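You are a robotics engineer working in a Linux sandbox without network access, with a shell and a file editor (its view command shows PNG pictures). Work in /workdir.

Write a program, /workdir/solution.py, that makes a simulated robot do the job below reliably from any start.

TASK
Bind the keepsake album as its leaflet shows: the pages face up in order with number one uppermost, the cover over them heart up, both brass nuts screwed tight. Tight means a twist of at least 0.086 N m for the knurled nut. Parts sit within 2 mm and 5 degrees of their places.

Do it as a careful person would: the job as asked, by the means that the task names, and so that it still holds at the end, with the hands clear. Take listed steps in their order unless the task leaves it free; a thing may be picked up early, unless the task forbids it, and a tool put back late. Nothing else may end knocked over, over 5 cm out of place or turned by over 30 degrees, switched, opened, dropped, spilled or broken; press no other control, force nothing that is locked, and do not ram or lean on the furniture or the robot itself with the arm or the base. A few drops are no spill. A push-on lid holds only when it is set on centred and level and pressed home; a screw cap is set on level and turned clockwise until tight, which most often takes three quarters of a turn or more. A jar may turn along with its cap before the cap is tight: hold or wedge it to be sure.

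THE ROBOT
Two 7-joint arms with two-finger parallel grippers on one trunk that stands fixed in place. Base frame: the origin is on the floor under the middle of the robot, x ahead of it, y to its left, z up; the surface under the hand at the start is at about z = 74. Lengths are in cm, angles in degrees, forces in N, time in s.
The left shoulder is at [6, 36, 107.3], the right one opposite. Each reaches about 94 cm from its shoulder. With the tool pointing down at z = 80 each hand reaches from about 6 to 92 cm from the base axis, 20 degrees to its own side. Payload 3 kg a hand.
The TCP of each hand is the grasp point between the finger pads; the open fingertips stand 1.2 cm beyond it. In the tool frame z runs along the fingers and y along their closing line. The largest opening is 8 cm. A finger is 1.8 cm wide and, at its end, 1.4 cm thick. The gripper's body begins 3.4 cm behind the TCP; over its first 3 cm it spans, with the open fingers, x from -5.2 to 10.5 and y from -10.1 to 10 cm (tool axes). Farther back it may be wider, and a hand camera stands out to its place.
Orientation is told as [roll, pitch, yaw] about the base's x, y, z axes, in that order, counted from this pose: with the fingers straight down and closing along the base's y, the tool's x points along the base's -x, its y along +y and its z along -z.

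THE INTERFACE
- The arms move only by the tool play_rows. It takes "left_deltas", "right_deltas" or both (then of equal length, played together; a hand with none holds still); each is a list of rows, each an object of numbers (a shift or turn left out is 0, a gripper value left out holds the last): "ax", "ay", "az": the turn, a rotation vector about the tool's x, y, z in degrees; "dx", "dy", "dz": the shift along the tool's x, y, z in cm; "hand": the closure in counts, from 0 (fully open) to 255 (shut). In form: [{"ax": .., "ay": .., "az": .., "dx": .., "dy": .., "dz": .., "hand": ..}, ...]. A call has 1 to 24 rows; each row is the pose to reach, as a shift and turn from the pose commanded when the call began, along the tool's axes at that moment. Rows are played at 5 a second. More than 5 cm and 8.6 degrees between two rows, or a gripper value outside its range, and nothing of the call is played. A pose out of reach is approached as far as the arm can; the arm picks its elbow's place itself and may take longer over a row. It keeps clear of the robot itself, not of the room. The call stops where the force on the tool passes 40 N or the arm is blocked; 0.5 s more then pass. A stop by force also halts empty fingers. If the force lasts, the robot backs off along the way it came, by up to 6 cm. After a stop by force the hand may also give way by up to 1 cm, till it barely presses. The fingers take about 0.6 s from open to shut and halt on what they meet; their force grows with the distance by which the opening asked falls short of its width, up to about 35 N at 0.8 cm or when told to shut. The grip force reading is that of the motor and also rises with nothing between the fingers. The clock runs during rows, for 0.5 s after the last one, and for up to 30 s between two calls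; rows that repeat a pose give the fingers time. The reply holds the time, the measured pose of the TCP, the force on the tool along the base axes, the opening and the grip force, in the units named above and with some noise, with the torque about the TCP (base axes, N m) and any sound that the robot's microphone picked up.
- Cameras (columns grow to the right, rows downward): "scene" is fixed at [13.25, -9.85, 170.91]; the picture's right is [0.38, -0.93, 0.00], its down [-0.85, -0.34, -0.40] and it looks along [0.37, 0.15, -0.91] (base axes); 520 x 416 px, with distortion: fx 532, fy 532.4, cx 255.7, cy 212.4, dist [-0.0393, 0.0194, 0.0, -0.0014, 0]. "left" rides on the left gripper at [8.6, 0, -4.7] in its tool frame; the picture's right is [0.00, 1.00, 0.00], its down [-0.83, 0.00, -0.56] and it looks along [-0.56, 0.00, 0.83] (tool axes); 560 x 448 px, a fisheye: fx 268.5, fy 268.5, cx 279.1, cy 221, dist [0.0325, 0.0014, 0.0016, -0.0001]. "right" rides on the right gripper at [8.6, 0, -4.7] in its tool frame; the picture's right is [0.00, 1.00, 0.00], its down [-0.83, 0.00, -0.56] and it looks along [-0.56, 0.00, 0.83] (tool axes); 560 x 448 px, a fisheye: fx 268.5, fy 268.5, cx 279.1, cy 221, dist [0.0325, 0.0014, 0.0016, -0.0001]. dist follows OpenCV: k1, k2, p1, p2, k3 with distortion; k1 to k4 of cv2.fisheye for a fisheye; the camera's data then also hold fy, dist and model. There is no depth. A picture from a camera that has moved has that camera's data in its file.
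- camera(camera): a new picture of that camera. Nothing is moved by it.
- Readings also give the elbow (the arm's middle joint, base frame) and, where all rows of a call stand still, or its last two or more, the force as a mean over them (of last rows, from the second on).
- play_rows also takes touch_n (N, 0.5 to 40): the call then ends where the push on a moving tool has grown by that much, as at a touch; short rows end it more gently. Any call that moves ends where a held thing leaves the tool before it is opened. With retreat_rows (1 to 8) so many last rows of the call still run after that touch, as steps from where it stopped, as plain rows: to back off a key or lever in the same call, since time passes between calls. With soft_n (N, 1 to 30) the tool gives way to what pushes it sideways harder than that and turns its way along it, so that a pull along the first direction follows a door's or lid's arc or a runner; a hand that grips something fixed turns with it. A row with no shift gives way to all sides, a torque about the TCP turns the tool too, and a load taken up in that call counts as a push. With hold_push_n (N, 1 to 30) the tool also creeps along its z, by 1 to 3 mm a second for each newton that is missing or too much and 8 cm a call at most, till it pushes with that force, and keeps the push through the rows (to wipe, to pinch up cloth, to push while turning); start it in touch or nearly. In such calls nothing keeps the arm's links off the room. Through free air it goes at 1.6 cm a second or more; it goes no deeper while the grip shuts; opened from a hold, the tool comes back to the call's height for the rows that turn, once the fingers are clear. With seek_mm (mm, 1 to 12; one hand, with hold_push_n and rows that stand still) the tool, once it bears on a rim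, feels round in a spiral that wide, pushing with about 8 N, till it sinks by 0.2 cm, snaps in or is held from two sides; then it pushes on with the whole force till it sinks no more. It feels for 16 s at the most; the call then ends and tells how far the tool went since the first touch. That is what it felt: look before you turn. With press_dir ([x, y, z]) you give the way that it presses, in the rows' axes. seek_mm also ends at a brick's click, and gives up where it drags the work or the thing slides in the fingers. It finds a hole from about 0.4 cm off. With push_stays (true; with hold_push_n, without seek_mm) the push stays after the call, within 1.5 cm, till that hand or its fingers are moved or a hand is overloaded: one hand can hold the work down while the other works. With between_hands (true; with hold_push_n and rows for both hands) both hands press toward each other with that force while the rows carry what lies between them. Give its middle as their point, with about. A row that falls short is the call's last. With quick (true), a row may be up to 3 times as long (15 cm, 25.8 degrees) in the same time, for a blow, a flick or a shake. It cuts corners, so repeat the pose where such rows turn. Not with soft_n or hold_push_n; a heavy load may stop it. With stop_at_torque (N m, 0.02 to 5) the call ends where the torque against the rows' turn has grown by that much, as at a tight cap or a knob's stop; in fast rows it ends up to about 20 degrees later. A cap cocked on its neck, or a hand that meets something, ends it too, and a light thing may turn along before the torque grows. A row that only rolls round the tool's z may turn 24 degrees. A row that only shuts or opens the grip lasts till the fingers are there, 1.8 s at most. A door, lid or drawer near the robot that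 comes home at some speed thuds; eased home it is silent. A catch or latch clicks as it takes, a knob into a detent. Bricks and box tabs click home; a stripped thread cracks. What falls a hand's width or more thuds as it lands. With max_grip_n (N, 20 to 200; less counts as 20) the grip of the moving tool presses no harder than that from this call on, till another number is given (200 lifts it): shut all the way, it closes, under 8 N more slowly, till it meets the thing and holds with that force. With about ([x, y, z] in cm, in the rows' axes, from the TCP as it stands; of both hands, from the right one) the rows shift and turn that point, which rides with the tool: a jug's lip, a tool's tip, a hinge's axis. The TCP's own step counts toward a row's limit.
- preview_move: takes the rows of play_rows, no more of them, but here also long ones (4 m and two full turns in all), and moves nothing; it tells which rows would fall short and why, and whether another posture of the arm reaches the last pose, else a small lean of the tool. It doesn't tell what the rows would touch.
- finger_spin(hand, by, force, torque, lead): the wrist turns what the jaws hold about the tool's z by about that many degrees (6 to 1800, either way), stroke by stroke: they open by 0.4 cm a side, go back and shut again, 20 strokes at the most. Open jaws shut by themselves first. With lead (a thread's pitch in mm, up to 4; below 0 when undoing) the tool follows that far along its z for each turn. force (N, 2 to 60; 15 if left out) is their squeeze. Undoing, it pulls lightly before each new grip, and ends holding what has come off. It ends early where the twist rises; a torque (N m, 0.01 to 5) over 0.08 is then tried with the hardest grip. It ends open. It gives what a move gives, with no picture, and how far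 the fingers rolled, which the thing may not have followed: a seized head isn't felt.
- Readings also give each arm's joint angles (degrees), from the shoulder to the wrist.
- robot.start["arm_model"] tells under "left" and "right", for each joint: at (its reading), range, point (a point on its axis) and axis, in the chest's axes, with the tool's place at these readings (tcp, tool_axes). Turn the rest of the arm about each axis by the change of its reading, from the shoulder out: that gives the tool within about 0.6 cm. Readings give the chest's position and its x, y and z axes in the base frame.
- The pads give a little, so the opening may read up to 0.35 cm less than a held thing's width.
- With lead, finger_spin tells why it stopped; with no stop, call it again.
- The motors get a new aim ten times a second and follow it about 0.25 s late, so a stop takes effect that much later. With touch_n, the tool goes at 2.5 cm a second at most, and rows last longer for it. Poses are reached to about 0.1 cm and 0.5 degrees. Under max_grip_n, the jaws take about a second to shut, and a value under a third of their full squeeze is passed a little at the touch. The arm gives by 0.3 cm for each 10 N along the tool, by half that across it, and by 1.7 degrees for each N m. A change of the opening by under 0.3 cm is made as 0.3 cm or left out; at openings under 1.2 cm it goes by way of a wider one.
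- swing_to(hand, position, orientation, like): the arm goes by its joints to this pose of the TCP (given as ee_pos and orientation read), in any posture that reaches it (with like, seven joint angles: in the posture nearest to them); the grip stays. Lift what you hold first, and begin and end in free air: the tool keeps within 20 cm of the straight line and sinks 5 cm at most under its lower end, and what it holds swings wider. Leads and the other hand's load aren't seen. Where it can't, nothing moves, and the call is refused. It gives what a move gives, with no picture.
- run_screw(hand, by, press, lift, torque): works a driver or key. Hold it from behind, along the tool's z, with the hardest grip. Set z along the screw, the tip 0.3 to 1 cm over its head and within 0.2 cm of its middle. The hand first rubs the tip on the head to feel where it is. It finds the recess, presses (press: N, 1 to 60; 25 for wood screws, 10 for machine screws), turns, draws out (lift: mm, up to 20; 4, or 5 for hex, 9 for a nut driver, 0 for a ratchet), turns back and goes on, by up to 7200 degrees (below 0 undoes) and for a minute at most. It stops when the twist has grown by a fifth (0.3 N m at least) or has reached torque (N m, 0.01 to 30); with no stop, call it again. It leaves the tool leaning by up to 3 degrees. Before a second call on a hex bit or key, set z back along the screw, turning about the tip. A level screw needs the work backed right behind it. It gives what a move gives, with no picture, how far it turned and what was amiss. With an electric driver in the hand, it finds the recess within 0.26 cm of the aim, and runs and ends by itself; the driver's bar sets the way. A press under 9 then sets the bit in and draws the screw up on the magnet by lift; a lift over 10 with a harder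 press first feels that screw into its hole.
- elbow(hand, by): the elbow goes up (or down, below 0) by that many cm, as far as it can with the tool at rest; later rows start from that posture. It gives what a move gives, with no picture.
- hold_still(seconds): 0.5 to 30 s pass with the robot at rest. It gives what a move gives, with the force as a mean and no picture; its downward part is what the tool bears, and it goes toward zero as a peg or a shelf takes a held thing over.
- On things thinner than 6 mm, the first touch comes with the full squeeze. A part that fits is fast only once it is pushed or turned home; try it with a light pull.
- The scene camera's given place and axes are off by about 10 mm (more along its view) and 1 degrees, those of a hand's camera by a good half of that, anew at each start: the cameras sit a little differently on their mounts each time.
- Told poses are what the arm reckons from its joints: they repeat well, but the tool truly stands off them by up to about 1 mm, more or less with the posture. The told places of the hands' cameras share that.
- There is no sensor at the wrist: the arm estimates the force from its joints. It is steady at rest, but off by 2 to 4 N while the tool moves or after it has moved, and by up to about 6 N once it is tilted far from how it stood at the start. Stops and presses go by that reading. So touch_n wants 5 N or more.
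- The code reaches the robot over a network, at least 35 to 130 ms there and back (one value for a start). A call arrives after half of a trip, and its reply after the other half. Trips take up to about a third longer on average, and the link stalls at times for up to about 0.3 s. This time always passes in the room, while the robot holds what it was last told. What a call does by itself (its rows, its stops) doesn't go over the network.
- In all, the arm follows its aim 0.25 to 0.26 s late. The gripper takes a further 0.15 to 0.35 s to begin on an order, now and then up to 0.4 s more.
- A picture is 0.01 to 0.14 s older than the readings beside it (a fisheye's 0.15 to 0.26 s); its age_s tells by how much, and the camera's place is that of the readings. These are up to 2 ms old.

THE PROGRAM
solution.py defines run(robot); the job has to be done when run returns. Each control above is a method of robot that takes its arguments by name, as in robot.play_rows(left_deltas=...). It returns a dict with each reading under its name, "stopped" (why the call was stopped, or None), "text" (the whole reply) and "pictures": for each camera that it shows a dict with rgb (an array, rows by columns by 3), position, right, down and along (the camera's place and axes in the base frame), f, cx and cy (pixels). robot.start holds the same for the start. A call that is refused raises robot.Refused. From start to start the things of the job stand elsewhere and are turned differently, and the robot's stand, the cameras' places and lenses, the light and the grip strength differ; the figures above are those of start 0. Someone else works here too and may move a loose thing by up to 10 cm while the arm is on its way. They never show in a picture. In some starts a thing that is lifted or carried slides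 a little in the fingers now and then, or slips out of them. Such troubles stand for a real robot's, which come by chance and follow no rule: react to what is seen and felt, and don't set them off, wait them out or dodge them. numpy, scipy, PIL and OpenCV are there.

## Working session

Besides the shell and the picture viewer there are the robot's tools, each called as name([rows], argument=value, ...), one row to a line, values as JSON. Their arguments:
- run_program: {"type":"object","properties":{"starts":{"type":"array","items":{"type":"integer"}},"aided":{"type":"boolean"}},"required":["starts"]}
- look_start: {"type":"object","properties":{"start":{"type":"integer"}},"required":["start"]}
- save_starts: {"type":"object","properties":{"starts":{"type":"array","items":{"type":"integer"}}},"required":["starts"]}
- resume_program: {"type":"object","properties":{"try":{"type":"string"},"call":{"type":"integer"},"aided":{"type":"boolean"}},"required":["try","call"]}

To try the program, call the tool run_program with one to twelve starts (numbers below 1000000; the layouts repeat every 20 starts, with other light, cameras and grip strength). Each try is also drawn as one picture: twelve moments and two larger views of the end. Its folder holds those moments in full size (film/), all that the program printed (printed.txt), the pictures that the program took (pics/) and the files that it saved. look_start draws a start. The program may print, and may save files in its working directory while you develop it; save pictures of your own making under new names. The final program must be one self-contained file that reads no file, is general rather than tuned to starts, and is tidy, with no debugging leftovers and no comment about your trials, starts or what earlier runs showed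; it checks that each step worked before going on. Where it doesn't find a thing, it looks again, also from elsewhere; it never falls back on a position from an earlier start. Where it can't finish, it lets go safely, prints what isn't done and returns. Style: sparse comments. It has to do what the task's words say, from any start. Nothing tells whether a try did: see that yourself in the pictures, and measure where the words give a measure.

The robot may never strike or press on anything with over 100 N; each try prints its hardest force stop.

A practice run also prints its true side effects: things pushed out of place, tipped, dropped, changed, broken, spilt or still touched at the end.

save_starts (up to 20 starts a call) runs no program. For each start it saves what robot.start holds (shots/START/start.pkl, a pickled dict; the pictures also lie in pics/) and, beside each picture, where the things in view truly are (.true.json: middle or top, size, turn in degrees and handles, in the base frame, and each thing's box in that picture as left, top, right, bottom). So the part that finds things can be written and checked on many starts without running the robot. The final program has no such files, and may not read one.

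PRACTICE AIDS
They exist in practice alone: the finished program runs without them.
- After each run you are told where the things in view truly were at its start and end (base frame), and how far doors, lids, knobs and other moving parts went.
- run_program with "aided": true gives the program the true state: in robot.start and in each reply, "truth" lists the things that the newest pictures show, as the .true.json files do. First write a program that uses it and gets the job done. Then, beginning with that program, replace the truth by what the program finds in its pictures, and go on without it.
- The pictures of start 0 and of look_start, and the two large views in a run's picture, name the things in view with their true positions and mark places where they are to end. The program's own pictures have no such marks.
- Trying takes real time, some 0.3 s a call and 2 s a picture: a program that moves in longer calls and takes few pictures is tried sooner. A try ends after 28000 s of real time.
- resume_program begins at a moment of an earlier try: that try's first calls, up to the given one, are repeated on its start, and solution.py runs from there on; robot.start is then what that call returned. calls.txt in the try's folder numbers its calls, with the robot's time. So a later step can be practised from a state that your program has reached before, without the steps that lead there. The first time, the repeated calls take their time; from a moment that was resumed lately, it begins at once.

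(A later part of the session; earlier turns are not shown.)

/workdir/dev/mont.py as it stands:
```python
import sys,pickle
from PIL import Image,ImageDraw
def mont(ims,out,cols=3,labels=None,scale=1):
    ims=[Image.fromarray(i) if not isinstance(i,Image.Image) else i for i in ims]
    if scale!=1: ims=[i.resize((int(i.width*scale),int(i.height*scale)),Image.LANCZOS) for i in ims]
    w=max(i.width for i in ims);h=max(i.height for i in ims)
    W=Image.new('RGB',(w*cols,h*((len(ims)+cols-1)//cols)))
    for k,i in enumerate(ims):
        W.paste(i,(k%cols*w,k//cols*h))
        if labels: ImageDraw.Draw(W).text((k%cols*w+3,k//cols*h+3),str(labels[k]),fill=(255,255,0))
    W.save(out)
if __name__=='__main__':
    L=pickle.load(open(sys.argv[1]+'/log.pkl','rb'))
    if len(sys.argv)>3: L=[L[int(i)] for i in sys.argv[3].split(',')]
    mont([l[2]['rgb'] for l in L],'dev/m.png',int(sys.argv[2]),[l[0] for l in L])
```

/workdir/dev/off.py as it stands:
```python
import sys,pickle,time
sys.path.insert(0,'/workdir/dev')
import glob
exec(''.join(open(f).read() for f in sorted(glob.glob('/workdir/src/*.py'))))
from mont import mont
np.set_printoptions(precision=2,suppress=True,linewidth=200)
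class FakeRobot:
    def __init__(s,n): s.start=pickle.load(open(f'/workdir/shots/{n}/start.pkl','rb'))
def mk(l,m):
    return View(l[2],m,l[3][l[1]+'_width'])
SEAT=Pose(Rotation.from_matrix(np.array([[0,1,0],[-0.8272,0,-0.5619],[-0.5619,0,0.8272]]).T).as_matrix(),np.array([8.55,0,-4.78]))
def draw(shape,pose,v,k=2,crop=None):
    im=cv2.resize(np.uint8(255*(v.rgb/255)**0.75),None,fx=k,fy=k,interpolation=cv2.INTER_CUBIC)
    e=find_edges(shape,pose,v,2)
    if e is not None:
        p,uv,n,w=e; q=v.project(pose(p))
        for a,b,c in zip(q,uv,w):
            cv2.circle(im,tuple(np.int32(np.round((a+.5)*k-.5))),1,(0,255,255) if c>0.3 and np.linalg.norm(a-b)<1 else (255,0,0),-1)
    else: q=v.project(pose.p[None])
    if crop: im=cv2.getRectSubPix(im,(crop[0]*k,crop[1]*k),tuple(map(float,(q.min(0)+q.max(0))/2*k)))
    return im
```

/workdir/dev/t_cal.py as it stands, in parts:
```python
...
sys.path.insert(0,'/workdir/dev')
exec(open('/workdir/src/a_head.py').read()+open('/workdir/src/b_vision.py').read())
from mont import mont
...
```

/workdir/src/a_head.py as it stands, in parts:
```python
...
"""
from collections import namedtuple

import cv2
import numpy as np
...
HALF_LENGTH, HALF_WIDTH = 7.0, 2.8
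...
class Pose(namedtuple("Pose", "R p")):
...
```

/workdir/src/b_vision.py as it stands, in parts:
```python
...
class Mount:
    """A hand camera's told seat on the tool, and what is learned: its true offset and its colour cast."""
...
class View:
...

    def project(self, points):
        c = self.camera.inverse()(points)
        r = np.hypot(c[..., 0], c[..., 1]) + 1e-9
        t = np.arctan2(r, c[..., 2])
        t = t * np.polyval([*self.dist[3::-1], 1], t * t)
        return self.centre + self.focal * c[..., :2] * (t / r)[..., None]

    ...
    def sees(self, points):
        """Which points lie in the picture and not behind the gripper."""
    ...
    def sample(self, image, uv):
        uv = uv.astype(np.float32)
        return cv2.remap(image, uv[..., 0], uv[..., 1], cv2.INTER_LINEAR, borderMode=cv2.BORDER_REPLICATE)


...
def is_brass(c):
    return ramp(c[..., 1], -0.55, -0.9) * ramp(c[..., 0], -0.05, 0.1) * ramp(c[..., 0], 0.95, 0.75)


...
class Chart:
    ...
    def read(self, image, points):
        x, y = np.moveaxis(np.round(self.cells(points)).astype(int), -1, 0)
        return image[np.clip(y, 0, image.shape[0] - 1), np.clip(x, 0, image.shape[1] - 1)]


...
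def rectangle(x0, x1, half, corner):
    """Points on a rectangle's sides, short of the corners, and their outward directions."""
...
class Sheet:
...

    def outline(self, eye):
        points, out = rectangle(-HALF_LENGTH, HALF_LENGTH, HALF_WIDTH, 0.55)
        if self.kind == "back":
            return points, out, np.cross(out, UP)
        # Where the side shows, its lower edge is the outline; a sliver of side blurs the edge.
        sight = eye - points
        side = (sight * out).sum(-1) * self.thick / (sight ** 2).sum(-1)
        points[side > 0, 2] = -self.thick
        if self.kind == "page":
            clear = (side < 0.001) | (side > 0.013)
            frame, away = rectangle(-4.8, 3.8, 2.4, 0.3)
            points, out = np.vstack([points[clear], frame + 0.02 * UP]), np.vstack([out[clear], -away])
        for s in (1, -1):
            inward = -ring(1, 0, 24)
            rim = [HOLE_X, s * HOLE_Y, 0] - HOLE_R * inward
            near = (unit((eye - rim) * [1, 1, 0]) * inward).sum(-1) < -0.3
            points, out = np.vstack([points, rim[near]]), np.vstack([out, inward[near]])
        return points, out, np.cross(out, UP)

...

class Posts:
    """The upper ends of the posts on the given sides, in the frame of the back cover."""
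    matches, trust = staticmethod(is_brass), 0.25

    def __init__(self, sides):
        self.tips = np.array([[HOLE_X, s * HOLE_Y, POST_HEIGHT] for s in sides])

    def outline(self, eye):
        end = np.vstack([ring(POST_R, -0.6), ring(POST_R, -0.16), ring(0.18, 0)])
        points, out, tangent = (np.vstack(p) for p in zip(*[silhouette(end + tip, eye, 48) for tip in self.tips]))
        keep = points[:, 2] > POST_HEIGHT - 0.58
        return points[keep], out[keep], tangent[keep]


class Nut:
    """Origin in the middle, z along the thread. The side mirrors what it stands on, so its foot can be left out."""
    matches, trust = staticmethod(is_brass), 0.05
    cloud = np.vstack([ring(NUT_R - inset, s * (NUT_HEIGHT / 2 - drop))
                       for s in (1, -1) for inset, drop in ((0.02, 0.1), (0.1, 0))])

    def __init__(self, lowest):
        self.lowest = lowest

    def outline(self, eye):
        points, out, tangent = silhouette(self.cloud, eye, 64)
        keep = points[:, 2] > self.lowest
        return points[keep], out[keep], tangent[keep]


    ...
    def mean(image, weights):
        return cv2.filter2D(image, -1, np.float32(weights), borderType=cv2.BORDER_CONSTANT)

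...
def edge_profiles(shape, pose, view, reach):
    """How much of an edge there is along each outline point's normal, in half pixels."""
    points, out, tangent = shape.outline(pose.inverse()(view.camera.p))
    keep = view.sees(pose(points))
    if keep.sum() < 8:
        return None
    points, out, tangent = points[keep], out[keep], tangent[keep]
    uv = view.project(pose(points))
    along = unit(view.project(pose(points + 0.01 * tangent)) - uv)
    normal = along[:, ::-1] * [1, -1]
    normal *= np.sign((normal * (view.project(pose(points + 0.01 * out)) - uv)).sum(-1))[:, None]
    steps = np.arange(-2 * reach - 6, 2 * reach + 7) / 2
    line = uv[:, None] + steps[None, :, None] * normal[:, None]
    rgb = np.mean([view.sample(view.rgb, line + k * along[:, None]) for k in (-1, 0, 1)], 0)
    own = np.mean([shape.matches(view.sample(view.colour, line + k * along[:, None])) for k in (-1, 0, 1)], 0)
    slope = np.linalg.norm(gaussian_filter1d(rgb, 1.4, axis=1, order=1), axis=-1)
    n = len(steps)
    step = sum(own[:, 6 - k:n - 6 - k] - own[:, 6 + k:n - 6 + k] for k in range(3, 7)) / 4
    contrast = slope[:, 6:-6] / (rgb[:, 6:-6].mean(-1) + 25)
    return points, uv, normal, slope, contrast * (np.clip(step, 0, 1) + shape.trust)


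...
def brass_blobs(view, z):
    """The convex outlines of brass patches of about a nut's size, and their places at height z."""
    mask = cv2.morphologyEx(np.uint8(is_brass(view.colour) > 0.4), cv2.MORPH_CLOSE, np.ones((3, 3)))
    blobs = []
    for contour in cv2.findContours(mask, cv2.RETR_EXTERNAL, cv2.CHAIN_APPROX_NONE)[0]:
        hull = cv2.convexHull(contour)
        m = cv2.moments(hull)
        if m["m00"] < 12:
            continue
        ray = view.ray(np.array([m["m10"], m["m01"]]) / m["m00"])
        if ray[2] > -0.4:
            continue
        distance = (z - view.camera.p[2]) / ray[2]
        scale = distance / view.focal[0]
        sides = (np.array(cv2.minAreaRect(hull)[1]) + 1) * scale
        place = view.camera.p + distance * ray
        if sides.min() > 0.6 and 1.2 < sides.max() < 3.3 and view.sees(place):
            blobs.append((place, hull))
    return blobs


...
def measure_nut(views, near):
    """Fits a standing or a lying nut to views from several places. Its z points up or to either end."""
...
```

```bash
cd /workdir; cut -c1-190 runs/008_start0/printed.txt | head -120; grep -n "STOP\|SHORT\|REFUSED\|None\|False" runs/008_start8/printed.txt | cut -c1-200
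```

```text
[9 t16] > calibrate [right]
 [30] calibrate -> Fit(<[ 52.7  -30.57  76.24] r[ 0.  -0.1 89.8]> 0.99) 
[30] calibrate -> None 
[30 t40] > find_album [right]
   fit find_album Fit(<[55.18 -5.57 75.41] r[ 0.1 -0.1 89.8]> 0.87)
   fit find_album Fit(<[55.21 -5.59 75.42] r[-0. -0. 90.]> 0.83)
   fit find_album Fit(<[55.16 -5.56 75.4 ] r[  0.   -0.  -90.3]> 0.25)
[37] find_album -> None d nut[35.0, -0.5, 75.5] y-69.0 t0 d nut[44.8, -3.4, 75.5] y-28.0 t0
[37 t49] > bind [page four]
  [45] locate_sheet -> [<[ 62.69 -30.54  76.24] r[ 0.5  0.5 89.8]> V]  four[62.7, -30.6, 76.1] y-90.0 t0
  [47] lower -> 0.00 
 [48] pick_sheet -> <[-0.01 -0.    0.63] rf[0. 0. 0.]>  four[62.7, -30.6, 76.1] y-90.0 t1
     fit held_sheet Fit(<[55.17 -8.2  78.84] r[ 0.5  0.6 89.8]> 0.95)
  [53] held_sheet -> <[-0.03 -0.01  0.59] rf[0.7 0.  0.2]>  four[55.2, -8.2, 78.7] y-90.0 t1
     fit measure_posts Fit(<[55.15 -5.57 75.29] r[-0.   0.  89.7]> 0.81)
  [53] measure_posts -> True 
  [55] lower -> 0.00 
     fit held_sheet Fit(<[55.13 -5.57 77.37] r[-0.2 -0.  89.8]> 0.96)
  [57] held_sheet -> <[-0.03 -0.01  0.59] rf[0.8 0.1 0.2]>  four[55.2, -5.6, 77.2] y-90.0 t0
  [58] STOP play_rows stopped in row 7 (right hand): the force on the tool changed by as much as was asked; the commanded pose now lies on the row's line, as far along as t
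  [59] lower -> 0.00 
 [60] thread_sheet -> True  four[55.2, -5.5, 75.6] y-90.0 t0
    fit seated Fit(<[55.19 -5.53 75.73] r[ 0.3  0.  89.8]> 0.94)
 [63] seated -> True  four[55.2, -5.5, 75.6] y-90.0 t0
[63] bind -> None  four[55.2, -5.5, 75.6] y-90.0 t0
[63 t84] > bind [page three]
 [65 t89] > calibrate [left]
  [86] calibrate -> Fit(<[52.72 19.43 76.28] r[ 0.1 -0.2 90. ]> 0.89) 
 [86] calibrate -> None 
  [93] locate_sheet -> [<[52.74 19.42 76.3 ] r[ 0.5  0.1 90. ]> V] three[52.7, 19.4, 76.1] y-90.0 t0
  [95] lower -> 0.00 
 [96] pick_sheet -> <[0.01 0.   0.62] rf[0. 0. 0.]> three[52.7, 19.4, 76.1] y-90.0 t2
     fit held_sheet Fit(<[55.1  -8.15 78.8 ] r[-1.  -1.2 89.6]> 0.90)
  [101] held_sheet -> <[-0.02  0.02  0.6 ] rf[-1.5  0.3  0. ]> three[55.1, -8.1, 78.6] y-90.0 t1
     fit measure_posts Fit(<[55.22 -5.59 75.33] r[-0.   0.  90.1]> 0.68)
  [101] measure_posts -> True 
  [103] lower -> 0.00 
     fit held_sheet Fit(<[55.22 -5.53 77.47] r[-0.  -0.1 90. ]> 0.88)
  [105] held_sheet -> <[-0.02  0.02  0.6 ] rf[-1.5  0.3  0. ]> three[55.2, -5.5, 77.2] y-90.0 t0
  [106] lower -> 0.00 
 [107] thread_sheet -> True three[55.3, -5.6, 75.9] y-90.0 t0
    fit seated Fit(<[55.3  -5.6  76.13] r[ 0.3 -0.1 90.5]> 0.99)
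 [110] seated -> True three[55.3, -5.6, 75.9] y-90.0 t0
[110] bind -> None three[55.3, -5.6, 75.9] y-90.0 t0
[110 t151] > bind [page two]
  [118] locate_sheet -> [<[62.72 19.43 76.29] r[ 0.3 -0.  90. ]> V] e two[62.7, 19.4, 76.1] y-90.0 t0
  [120] lower -> 0.00 
 [121] pick_sheet -> <[-0.  -0.   0.6] rf[0. 0. 0.]> e two[62.7, 19.4, 76.1] y-90.0 t2
     fit held_sheet Fit(<[55.25 -8.2  78.79] r[-1.1 -1.2 90. ]> 0.90)
  [126] held_sheet -> <[-0.06  0.02  0.59] rf[-1.4 -0.   0.1]> e two[55.2, -8.2, 78.5] y-90.0 t2
     fit measure_posts Fit(<[55.2  -5.58 75.37] r[-0.  -0.  89.9]> 0.79)
  [126] measure_posts -> True 
  [128] lower -> 0.00 
     fit held_sheet Fit(<[55.18 -5.55 77.48] r[-0.1 -0.2 90. ]> 0.86)
  [130] held_sheet -> <[-0.06  0.02  0.59] rf[-1.5 -0.   0.1]> e two[55.1, -5.5, 77.3] y-90.0 t0
  [131] lower -> 0.00 
 [132] thread_sheet -> True e two[55.3, -5.5, 76.2] y-89.0 t0
    fit seated Fit(<[55.33 -5.52 76.47] r[ 0.3 -0.2 91. ]> 0.98)
 [135] seated -> True e two[55.3, -5.5, 76.2] y-89.0 t0
[135] bind -> None e two[55.3, -5.5, 76.2] y-89.0 t0
[135 t184] > bind [page one]
  [144] locate_sheet -> [<[ 52.69 -30.56  76.22] r[ 0.5  0.5 89.8]> V] e one[52.7, -30.6, 76.1] y-90.0 t0
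  [146] lower -> 0.00 
 [147] pick_sheet -> <[0.01 0.   0.62] rf[0. 0. 0.]> e one[52.7, -30.6, 76.2] y-90.0 t2
     fit held_sheet Fit(<[55.13 -8.19 78.92] r[ 1.2  1.1 90.2]> 0.95)
  [152] held_sheet -> <[ 0.01 -0.01  0.53] rf[ 1.6 -0.2 -0.1]> e one[55.2, -8.2, 78.8] y-90.0 t2
     fit measure_posts Fit(<[55.23 -5.55 75.4 ] r[-0.  -0.  89.9]> 0.87)
  [152] measure_posts -> True 
  [154] lower -> 0.00 
     fit held_sheet Fit(<[55.26 -5.51 77.47] r[ 0.1  0.1 90. ]> 0.95)
  [156] held_sheet -> <[ 0.01 -0.01  0.53] rf[ 1.6 -0.2 -0.1]> e one[55.3, -5.6, 77.3] y-90.0 t0
  [157] lower -> 0.00 
 [158] thread_sheet -> True e one[55.3, -5.6, 76.6] y-90.0 t0
    fit seated Fit(<[55.24 -5.55 76.76] r[ 0.2 -0.  89.8]> 0.98)
 [161] seated -> True e one[55.3, -5.6, 76.6] y-90.0 t0
[161] bind -> None e one[55.3, -5.6, 76.6] y-90.0 t0
[161 t220] > bind [the cover]
  [170] locate_sheet -> [<[42.72 19.4  76.33] r[-0.  -0.3 90. ]> V] cover[42.7, 19.4, 76.1] y-90.0 t0 posts[55.2, -5.6, 76.3] y-90.0 t0
  [172] lower -> 0.00 
 [173] pick_sheet -> <[-0.   -0.    0.53] rf[0. 0. 0.]> cover[42.7, 19.4, 76.2] y-90.0 t2 posts[55.2, -5.6, 76.3] y-90.0 t0
     fit held_sheet Fit(<[55.21 -8.16 78.98] r[-1.6 -1.6 90. ]> 0.97)
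  [178] held_sheet -> <[-0.05  0.02  0.47] rf[-2.1  0.1 -0. ]> cover[55.2, -8.1, 78.7] y-90.0 t2 posts[55.2, -5.6, 76.3] y-90.0 t0
     fit measure_posts Fit(<[55.24 -5.6  75.32] r[-0.  0. 90.]> 0.77)
  [178] measure_posts -> True 
  [180] lower -> 0.00 
     fit held_sheet Fit(<[55.21 -5.57 77.61] r[-0.  -0.4 89.9]> 0.95)
  [182] held_sheet -> <[-0.05  0.02  0.47] rf[-2.3  0.2 -0. ]> cover[55.2, -5.6, 77.4] y-90.0 t0 posts[55.2, -5.6, 76.3] y-90.0 t0
  [183] lower -> 0.00 
 [184] thread_sheet -> True cover[55.3, -5.6, 76.9] y-89.0 t0 posts[55.2, -5.6, 76.3] y-90.0 t0
    fit seated Fit(<[55.32 -5.6  77.19] r[ 0.2 -0.2 90.9]> 0.98)
 [187] seated -> True cover[55.3, -5.6, 76.9] y-89.0 t0 posts[55.2, -5.6, 76.3] y-90.0 t0
[187] bind -> None cover[55.3, -5.6, 76.9] y-89.0 t0 posts[55.2, -5.6, 76.3] y-90.0 t0
[187 t258] > fasten [1]
 [192] next_spot -> [44.82 -3.33 75.66] 
 [192 t265] > pick_nut [left [44.82 -3.33 75.66]]
  [200] measure_nut -> <[44.85 -3.37 75.57] r[-0. -0. -0.]> 
  [200] closed_end -> [-0.  0.  1.] 
  [200] plan_grasp -> [<[44.85 -3.37 76.38] rf[  0.   0. 180.]> 3.20] 
  [203] measure_nut -> <[44.85 -3.37 75.59] r[-0. -0.  0.]> 
  [203] closed_end -> [-0.  0.  1.] 
  [203] plan_grasp -> [<[44.85 -3.37 76.38] rf[  0.   0. 180.]> 3.20] 
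  [206] lower -> 0.00 
 [207] pick_nut -> <[0.03 0.   0.78] rf[   0.   -0. -180.]> d nut[35.0, -0.5, 75.5] y-69.0 t0 d nut[44.8, -3.4, 75.6] y-28.0 t0
 [207 t284] > start_nut [left <[0.03 0.   0.78] rf[   0.   -0. -180.]> 1]
     fit measure_posts Fit(<[55.31 -5.55 75.48] r[ 0. -0. 90.]> 0.88)
  [214] measure_posts -> True 
    fit start_nut Fit(<[56.07  0.21 79.19] r[-0.   0.1 -0.1]> 0.89)
  [216] STOP play_rows stopped in row 6 (left hand): the force on the tool changed by as much as was asked; the commanded pose now lies on the row's line, as far along as th
  [217] lower -> 0.00 
 [217] start_nut -> True d nut[35.0, -0.5, 75.5] y-69.0 t0 d nut[53.4, 0.2, 78.2] y-28.0 t0
 [217 t297] > screw [left 1]
  [219] STOP finger_spin the twist at the wrist rose to the torque asked for
     fit nut_gap Fit(<[53.33  0.26 77.85] r[0.9 0.2 0. ]> 0.88)
     fit nut_gap Fit(<[53.33  0.27 77.85] r[1.  0.3 0. ]> 0.88)
  [228] nut_gap -> 0.04 d nut[35.0, -0.5, 75.5] y-69.0 t0 d nut[53.3, 0.2, 77.8] y73.0 t0
 [228] screw -> 0.04 d nut[35.0, -0.5, 75.5] y-69.0 t0 d nut[53.3, 0.2, 77.8] y73.0 t0
[228] fasten -> None d nut[35.0, -0.5, 75.5] y-69.0 t0 d nut[53.3, 0.2, 77.8] y73.0 t0
[228 t421] > fasten [-1]
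 [247] next_spot -> [34.96 -0.44 75.66] 
 [247 t444] > pick_nut [left [34.96 -0.44 75.66]]
3:[30] calibrate -> None 
8:[37] find_album -> None d nut[42.5, -5.8, 75.5] y26.0 t0 d nut[33.5, -1.8, 75.5] y-172.0 t0
20:  [58] STOP play_rows stopped in row 7 (right hand): the force on the tool changed by as much as was asked; the commanded pose now lies on the row's line, as far along as t
25:[63] bind -> None  four[50.2, 4.3, 75.6] y-90.0 t0
29: [86] calibrate -> None 
44:[110] bind -> None three[50.2, 4.3, 75.9] y-90.0 t0
60:[135] bind -> None e two[50.1, 4.3, 76.2] y-91.0 t0
72:  [153] STOP play_rows stopped in row 4 (right hand): the held thing left the tool; the commanded pose is now the measured one
74: [154] thread_sheet -> False e one[50.1, 2.8, 76.6] y-89.0 t0
76: [160] look_for -> None e one[50.1, 2.8, 76.6] y-89.0 t0
91:[184] bind -> None e one[50.1, 4.3, 76.6] y-90.0 t0
107:[209] bind -> None cover[50.2, 4.3, 76.9] y-90.0 t0 posts[50.1, 4.3, 76.3] y-90.0 t0
123:  [238] STOP play_rows stopped in row 4 (left hand): the force on the tool changed by as much as was asked; the commanded pose now lies on the row's line, as far along as th
124:  [239] STOP play_rows stopped in row 3 (left hand): the force on the tool changed by as much as was asked; the commanded pose now lies on the row's line, as far along as th
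128:  [241] STOP finger_spin the twist at the wrist rose to the torque asked for
133:[250] fasten -> None d nut[48.3, 10.2, 77.8] y126.0 t0 d nut[33.5, -1.8, 75.5] y-172.0 t0
146:  [268] STOP play_rows stopped in row 13 (left hand): the held thing left the tool; the commanded pose is now the measured one
147: [268] start_nut -> False d nut[48.3, 10.2, 77.8] y126.0 t0 d nut[59.4, 10.1, 75.5] y-169.0 t0
165:  [299] STOP finger_spin the twist at the wrist rose to the torque asked for
170:[308] fasten -> None d nut[48.3, 10.2, 77.8] y126.0 t0 d nut[52.1, 10.2, 77.8] y-73.0 t0
```

View /workdir/runs/008_start0/film.png

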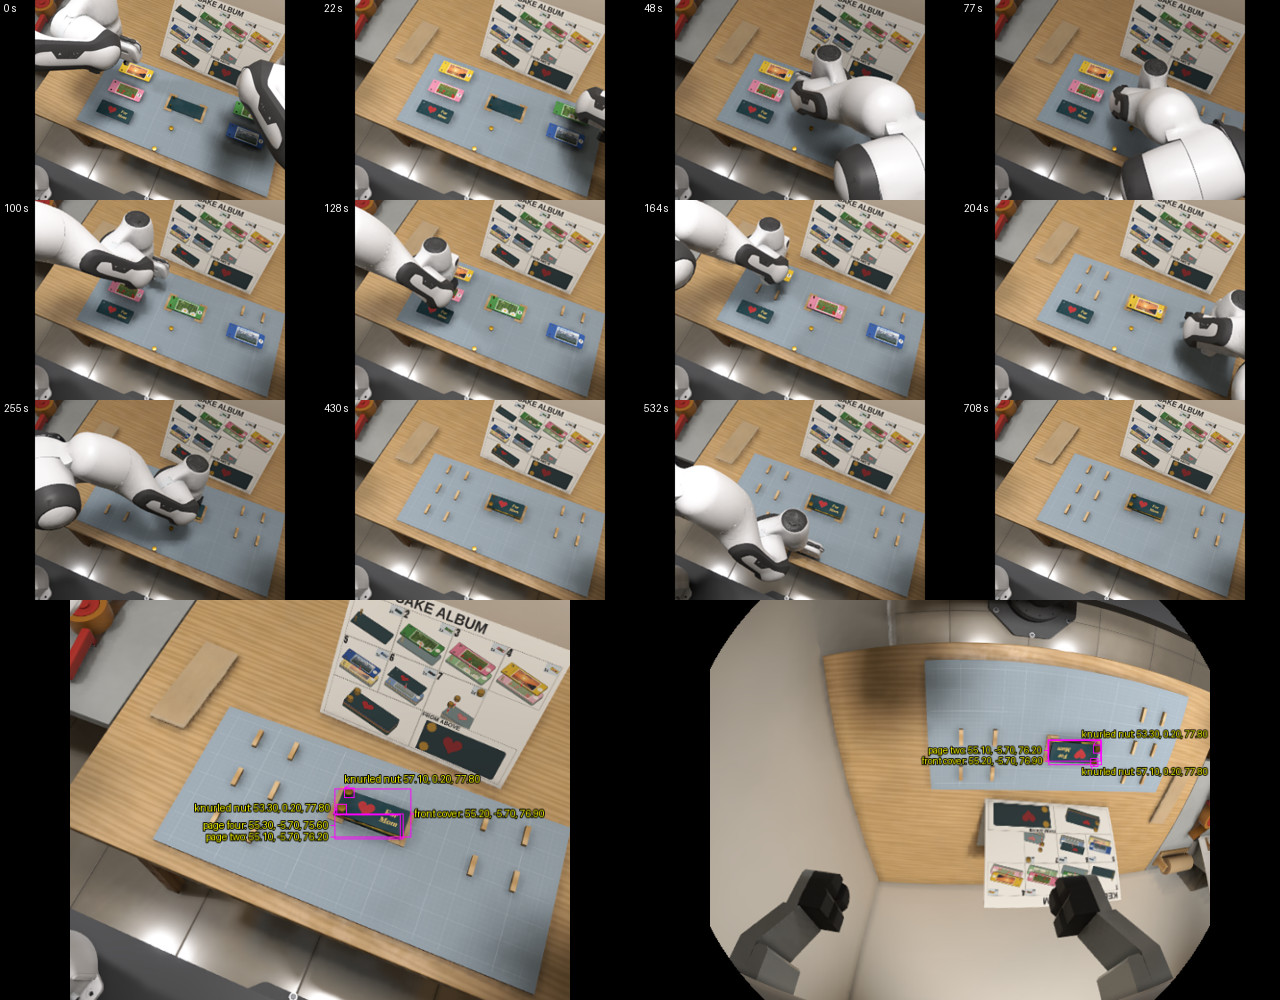

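```bash
cd /workdir && ls -l --time-style=full-iso runs/008_start0/printed.txt runs/008_start8/printed.txt runs/008_start0/pics/00[0-9]* runs/008_start8/pics/00[0-9]* | cut -c30-; ls runs/008_start0/pics | wc -l
cat >> dev/off.py <<'E'
def load(run):
    L=pickle.load(open(f'/workdir/runs/{run}/log.pkl','rb')); V={}
    for l in L:
        R,p,o,c=l[3]['mount']; m=Mount(Pose(R,p)); m.offset=o; m.cast=c; V[l[0]]=mk(l,m); V[l[0]].rd=l[3]
    return V
E
cat > /tmp/t.py <<'E'
exec(open('/workdir/dev/off.py').read())
V=load('008_start0'); print(list(V))
ims=[];lab=[]
for k,v in V.items():
    if 188<k<312:
        uv=tuple(map(float,v.project(np.array([35,-.5,75.6]))))
        if not v.sees(np.array([35,-.5,75.6])): continue
        a=cv2.getRectSubPix(np.uint8(v.rgb),(80,80),uv); b=cv2.getRectSubPix(np.uint8(255*is_brass(v.colour)),(80,80),uv)
        ims+= [cv2.resize(a,None,fx=2,fy=2,interpolation=cv2.INTER_CUBIC),cv2.resize(np.dstack([b]*3),None,fx=2,fy=2)]; lab+=[k,'']
        print(k,cv2.getRectSubPix(np.uint8(v.rgb),(1,1),uv).ravel(),v.mount.cast)
mont(ims,'/workdir/dev/m.png',10,lab)
E
python3 /tmp/t.py
```

```text
67 1970-01-01 00:00:00.000000000 +0000 runs/008_start0/pics/000_left.json
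24 1970-01-01 00:00:00.000000000 +0000 runs/008_start0/pics/000_left.png
70 1970-01-01 00:00:00.000000000 +0000 runs/008_start0/pics/000_right.json
70 1970-01-01 00:00:00.000000000 +0000 runs/008_start0/pics/000_right.png
72 1970-01-01 00:00:00.000000000 +0000 runs/008_start0/pics/000_scene.json
72 1970-01-01 00:00:00.000000000 +0000 runs/008_start0/pics/000_scene.png
71 1970-01-01 00:00:00.000000000 +0000 runs/008_start0/pics/005_left.json
86 1970-01-01 00:00:00.000000000 +0000 runs/008_start0/pics/005_left.png
87 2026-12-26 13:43:55.088798305 +0000 runs/008_start0/printed.txt
69 1970-01-01 00:00:00.000000000 +0000 runs/008_start8/pics/000_left.json
60 1970-01-01 00:00:00.000000000 +0000 runs/008_start8/pics/000_left.png
69 1970-01-01 00:00:00.000000000 +0000 runs/008_start8/pics/000_right.json
01 1970-01-01 00:00:00.000000000 +0000 runs/008_start8/pics/000_right.png
73 1970-01-01 00:00:00.000000000 +0000 runs/008_start8/pics/000_scene.json
55 1970-01-01 00:00:00.000000000 +0000 runs/008_start8/pics/000_scene.png
70 1970-01-01 00:00:00.000000000 +0000 runs/008_start8/pics/004_left.json
05 1970-01-01 00:00:00.000000000 +0000 runs/008_start8/pics/004_left.png
68 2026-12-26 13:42:31.516802058 +0000 runs/008_start8/printed.txt
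160
[4, 8, 12, 15, 18, 21, 24, 27, 30, 34, 37, 42, 45, 53, 57, 63, 68, 71, 74, 77, 80, 83, 86, 90, 93, 101, 105, 110, 115, 118, 126, 130, 135, 141, 144, 152, 156, 161, 167, 170, 178, 182, 187, 192, 197, 200, 203, 211, 214, 225, 228, 233, 238, 243, 247, 251, 254, 259, 264, 269, 273, 278, 283, 287, 292, 297, 301, 305, 308, 311, 325, 328, 331, 339, 342, 352, 355]
203 [98 73 21] [-0.08  0.08]
247 [56 39  7] [-0.08  0.08]
251 [227 229 220] [-0.08  0.08]
254 [61 43  7] [-0.08  0.08]
273 [55 38  5] [-0.08  0.08]
301 [57 40  7] [-0.08  0.08]
305 [248 251 250] [-0.08  0.08]
308 [63 44  8] [-0.08  0.08]
311 [72 52 11] [-0.08  0.08]
```

View /workdir/dev/m.png

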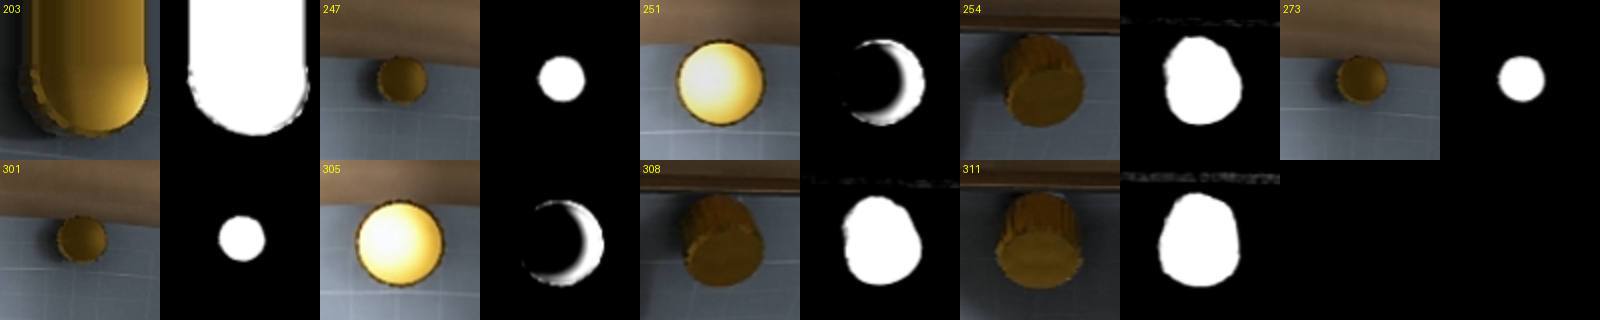

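```bash
cd /workdir && python3 - <<'E'
s=open('src/b_vision.py').read()
s=s.replace('''    def project(self, points):''','''    @cached_property
    def brass(self):
        """Brass by its colour, with the glints on it."""
        bright = self.rgb[..., :2] > np.maximum(0.8 * self.rgb[..., :2].max((0, 1)), 170)
        around = cv2.resize(cv2.medianBlur(np.uint8(self.light[::4, ::4] * 40), 31), self.light.shape[::-1]) / 40
        brass = is_brass(self.colour)
        count, parts = cv2.connectedComponents(np.uint8(bright.all(-1) & (self.light > around + 0.25)))
        beside = cv2.dilate(brass, np.ones((5, 5))) > 0.5
        glint = np.bincount(parts[beside], minlength=count) > 0.08 * np.bincount(parts.ravel())
        glint[0] = False
        return np.maximum(brass, glint[parts])

    def project(self, points):''',1)
s=s.replace('''    def outline(self, eye):
        points, out = rectangle(-HALF_LENGTH''','''    def shows(self, view):
        return self.matches(view.colour)

    def outline(self, eye):
        points, out = rectangle(-HALF_LENGTH''')
s=s.replace('''class Posts:
    """The upper ends of the posts on the given sides, in the frame of the back cover."""
    matches, trust = staticmethod(is_brass), 0.25
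''','''class Brass:
    def shows(self, view):
        return view.brass


class Posts(Brass):
    """The upper ends of the posts on the given sides, in the frame of the back cover."""
    trust = 0.25
''')
s=s.replace("class Nut:","class Nut(Brass):").replace("    matches, trust = staticmethod(is_brass), 0.05\n","    trust = 0.05\n")
s=s.replace('''    rgb = np.mean([view.sample(view.rgb, line + k * along[:, None]) for k in (-1, 0, 1)], 0)
    own = np.mean([shape.matches(view.sample(view.colour, line + k * along[:, None])) for k in (-1, 0, 1)], 0)
''','''    rgb, own = (np.mean([view.sample(image, line + k * along[:, None]) for k in (-1, 0, 1)], 0)
                for image in (view.rgb, shape.shows(view)))
''')
s=s.replace("np.uint8(is_brass(view.colour) > 0.4)","np.uint8(view.brass > 0.4)")
open('src/b_vision.py','w').write(s)
s=open('src/a_head.py').read()
s=s.replace("from collections import namedtuple\n","from collections import namedtuple\nfrom functools import cached_property\n")
open('src/a_head.py','w').write(s)
E
cat > /tmp/t.py <<'E'
exec(open('/workdir/dev/off.py').read())
V=load('008_start0')
ims=[];lab=[]
for k in (251,305,192,101,126,211):
    v=V[k]; t=time.time(); b=v.brass; print(b.dtype,time.time()-t)
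    ims+=[np.uint8(v.rgb),np.dstack([np.uint8(255*b),np.uint8(255*is_brass(v.colour)),np.uint8(255*b)])]
mont(ims,'/workdir/dev/m.png',4,None,0.8)
print(measure_nut([V[251],V[254]],np.array([34.96,-0.44,75.66])))
E
python3 /tmp/t.py
```

```text
float32 0.022171497344970703
float32 0.016445159912109375
float32 0.0164031982421875
float32 0.016916275024414062
float32 0.016576290130615234
float32 0.016391277313232422
Pose(R=array([[ 1.,  0., -0.],
       [-0.,  1., -0.],
       [ 0.,  0.,  1.]]), p=array([35.1 , -0.43, 75.51]))
```

View /workdir/dev/m.png

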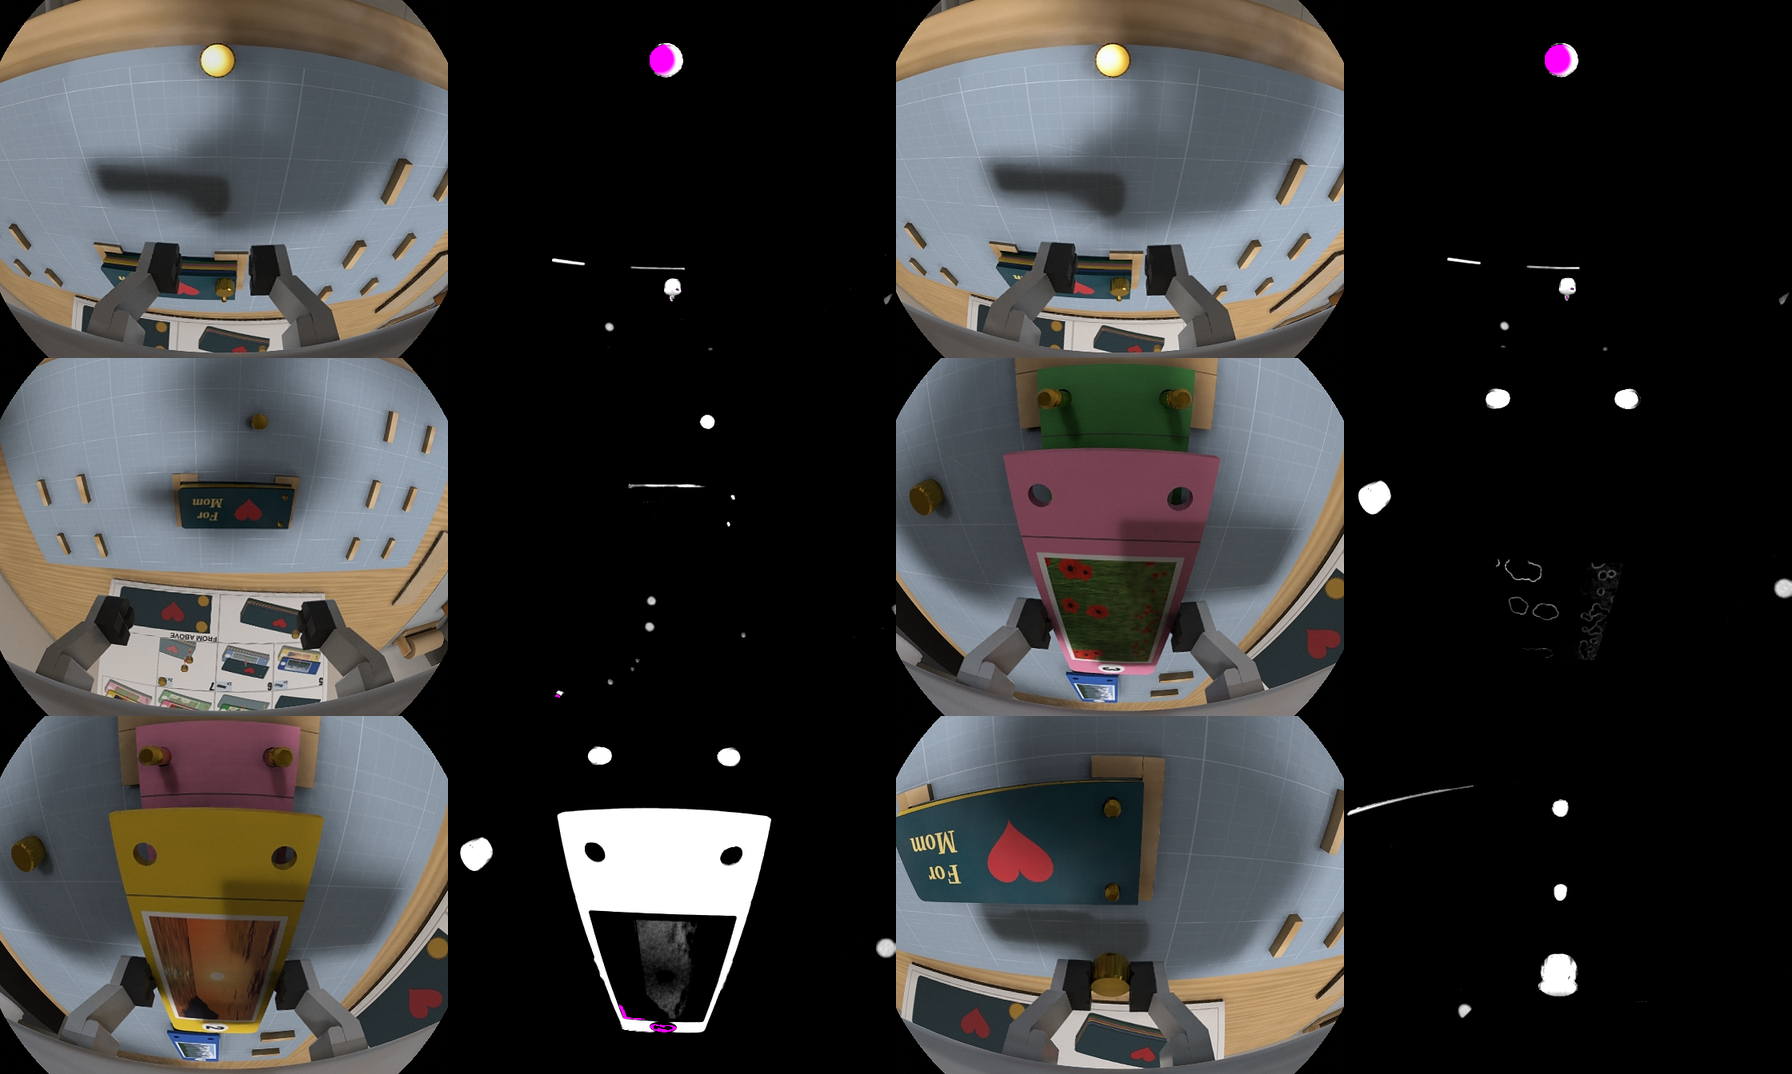

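```bash
cd /workdir && ls -la . src dev runs | head -80 && wc -l src/*.py && cat src/a_head.py
```

```text
.:
total 96
drwxr-xr-x  9 agent agent  4096 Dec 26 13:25 .
drwxr-xr-x 22 root  root   4096 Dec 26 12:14 ..
drwxr-xr-x  2 agent agent  4096 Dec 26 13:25 __pycache__
drwxr-xr-x  2 agent agent  4096 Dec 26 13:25 dev
drwxr-xr-x  2 agent agent  4096 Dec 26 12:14 pics
drwxr-xr-x 12 agent agent  4096 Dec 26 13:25 runs
drwxr-xr-x 29 agent agent  4096 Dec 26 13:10 shots
-rw-r--r--  1 agent agent 57792 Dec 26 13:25 solution.py
drwxr-xr-x  2 agent agent  4096 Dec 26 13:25 src
drwxr-xr-x  3 agent agent  4096 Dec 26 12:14 start0

dev:
total 10676
drwxr-xr-x 2 agent agent    4096 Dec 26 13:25 .
drwxr-xr-x 9 agent agent    4096 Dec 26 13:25 ..
-rw-r--r-- 1 agent agent    1496 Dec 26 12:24 cam0.py
-rw-r--r-- 1 agent agent    2184 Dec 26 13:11 e1.py
-rw-r--r-- 1 agent agent     740 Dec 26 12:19 lay.py
-rw-r--r-- 1 agent agent 1038721 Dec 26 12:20 leaf.png
-rw-r--r-- 1 agent agent    2478 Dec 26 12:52 lib0.py
-rw-r--r-- 1 agent agent 1347187 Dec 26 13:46 m.png
-rw-r--r-- 1 agent agent 2093414 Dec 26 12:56 m2.png
-rwxr-xr-x 1 agent agent     121 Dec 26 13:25 mk.sh
-rw-r--r-- 1 agent agent     817 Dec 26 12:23 mont.py
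-rw-r--r-- 1 agent agent    1288 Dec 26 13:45 off.py
-rw-r--r-- 1 agent agent 3845502 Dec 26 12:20 scenes0.png
-rw-r--r-- 1 agent agent 2545338 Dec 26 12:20 scenes1.png
-rw-r--r-- 1 agent agent    2531 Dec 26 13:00 t_cal.py
-rw-r--r-- 1 agent agent    1504 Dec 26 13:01 t_frame.py
-rw-r--r-- 1 agent agent    2406 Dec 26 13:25 trace.py
-rw-r--r-- 1 agent agent    1127 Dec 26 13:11 wrap.py

runs:
total 48
drwxr-xr-x 12 agent agent 4096 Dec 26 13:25 .
drwxr-xr-x  9 agent agent 4096 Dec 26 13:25 ..
drwxr-xr-x  4 agent agent 4096 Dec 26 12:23 002_start0
drwxr-xr-x  4 agent agent 4096 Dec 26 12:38 003_start2
drwxr-xr-x  4 agent agent 4096 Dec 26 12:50 004_start2
drwxr-xr-x  4 agent agent 4096 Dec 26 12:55 005_start11
drwxr-xr-x  4 agent agent 4096 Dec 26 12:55 005_start12
drwxr-xr-x  4 agent agent 4096 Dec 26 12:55 005_start17
drwxr-xr-x  4 agent agent 4096 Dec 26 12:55 005_start6
drwxr-xr-x  4 agent agent 4096 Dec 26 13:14 007_start1
drwxr-xr-x  4 agent agent 4096 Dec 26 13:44 008_start0
drwxr-xr-x  4 agent agent 4096 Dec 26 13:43 008_start8

src:
total 72
drwxr-xr-x 2 agent agent  4096 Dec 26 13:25 .
drwxr-xr-x 9 agent agent  4096 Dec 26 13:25 ..
-rw-r--r-- 1 agent agent  2435 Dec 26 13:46 a_head.py
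-rw-r--r-- 1 agent agent 21174 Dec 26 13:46 b_vision.py
-rw-r--r-- 1 agent agent  6416 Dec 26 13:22 c_arm.py
-rw-r--r-- 1 agent agent 24971 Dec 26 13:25 d_job.py
   97 src/a_head.py
  476 src/b_vision.py
  149 src/c_arm.py
  534 src/d_job.py
 1256 total
"""Binds the keepsake album: four pages and the cover onto the posts, then both nuts.

Lengths are in cm and angles in degrees.
"""
from collections import namedtuple
from functools import cached_property

import cv2
import numpy as np
from scipy.ndimage import gaussian_filter1d
from scipy.optimize import least_squares
from scipy.spatial.transform import Rotation

HANDS = ("left", "right")
UP = np.array([0.0, 0.0, 1.0])
FLIP = np.diag([1.0, -1.0, -1.0])

TABLE_GUESS = 74.0
MAT_THICK, RISER = 0.9, 1.0
HALF_LENGTH, HALF_WIDTH = 7.0, 2.8
HOLE_X, HOLE_Y, HOLE_R = 5.8, 1.9, 0.35
BACK_THICK, PAGE_THICK, COVER_THICK = 0.5, 0.32, 0.4
POST_R, POST_HEIGHT = 0.3, 2.3
NUT_R, NUT_HEIGHT, PITCH = 0.9, 1.3, 0.1
TIP = 1.2
SWING_HEIGHT, CARRY_HEIGHT = 9.0, 5.2

# Colours are log(R/G), log(B/G), counted from those of the mat.
TEAL, RED, WOOD = (-0.35, 0.03), (1.15, 0.0), (0.27, -0.41)


class Trouble(Exception):
    pass


def unit(v):
    return v / (np.linalg.norm(v, axis=-1, keepdims=True) + 1e-12)


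def turn(vector):
    return Rotation.from_rotvec(vector, degrees=True).as_matrix()


def rotvec(matrix):
    return Rotation.from_matrix(matrix).as_rotvec(degrees=True)


def angle_between(a, b):
    return np.degrees(np.arccos(np.clip(unit(a) @ unit(b), -1, 1)))


def heading(v):
    return np.degrees(np.arctan2(v[1], v[0]))


def wrap(angle):
    return (angle + 180) % 360 - 180


def tool_axes(yaw, pitch=0.0, roll=0.0):
    return Rotation.from_euler("xyz", [roll, pitch, yaw], degrees=True).as_matrix() @ np.diag([-1.0, 1.0, -1.0])


class Pose(namedtuple("Pose", "R p")):
    def __call__(self, points):
        return np.asarray(points, float) @ self.R.T + self.p

    def __matmul__(self, other):
        return Pose(self.R @ other.R, self(other.p))

    def inverse(self):
        return Pose(self.R.T, -self.R.T @ self.p)

    def shifted(self, by):
        return Pose(self.R, self.p + by)

    def nudged(self, step):
        return Pose(self.R @ turn(step[3:]), self(step[:3]))

    def at_height(self, z):
        return Pose(self.R, np.array([self.p[0], self.p[1], z]))

    @property
    def tilt(self):
        return angle_between(self.R[:, 2], UP)


def level_pose(x, y, z, yaw=0.0):
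    return Pose(turn(UP * yaw), np.array([x, y, z], float))


def tool_pose(point, yaw, pitch=0.0):
    return Pose(tool_axes(yaw, pitch), np.array(point, float))


def yaw_of(tool):
    return wrap(heading(tool.R[:, 1]) - 90)
```

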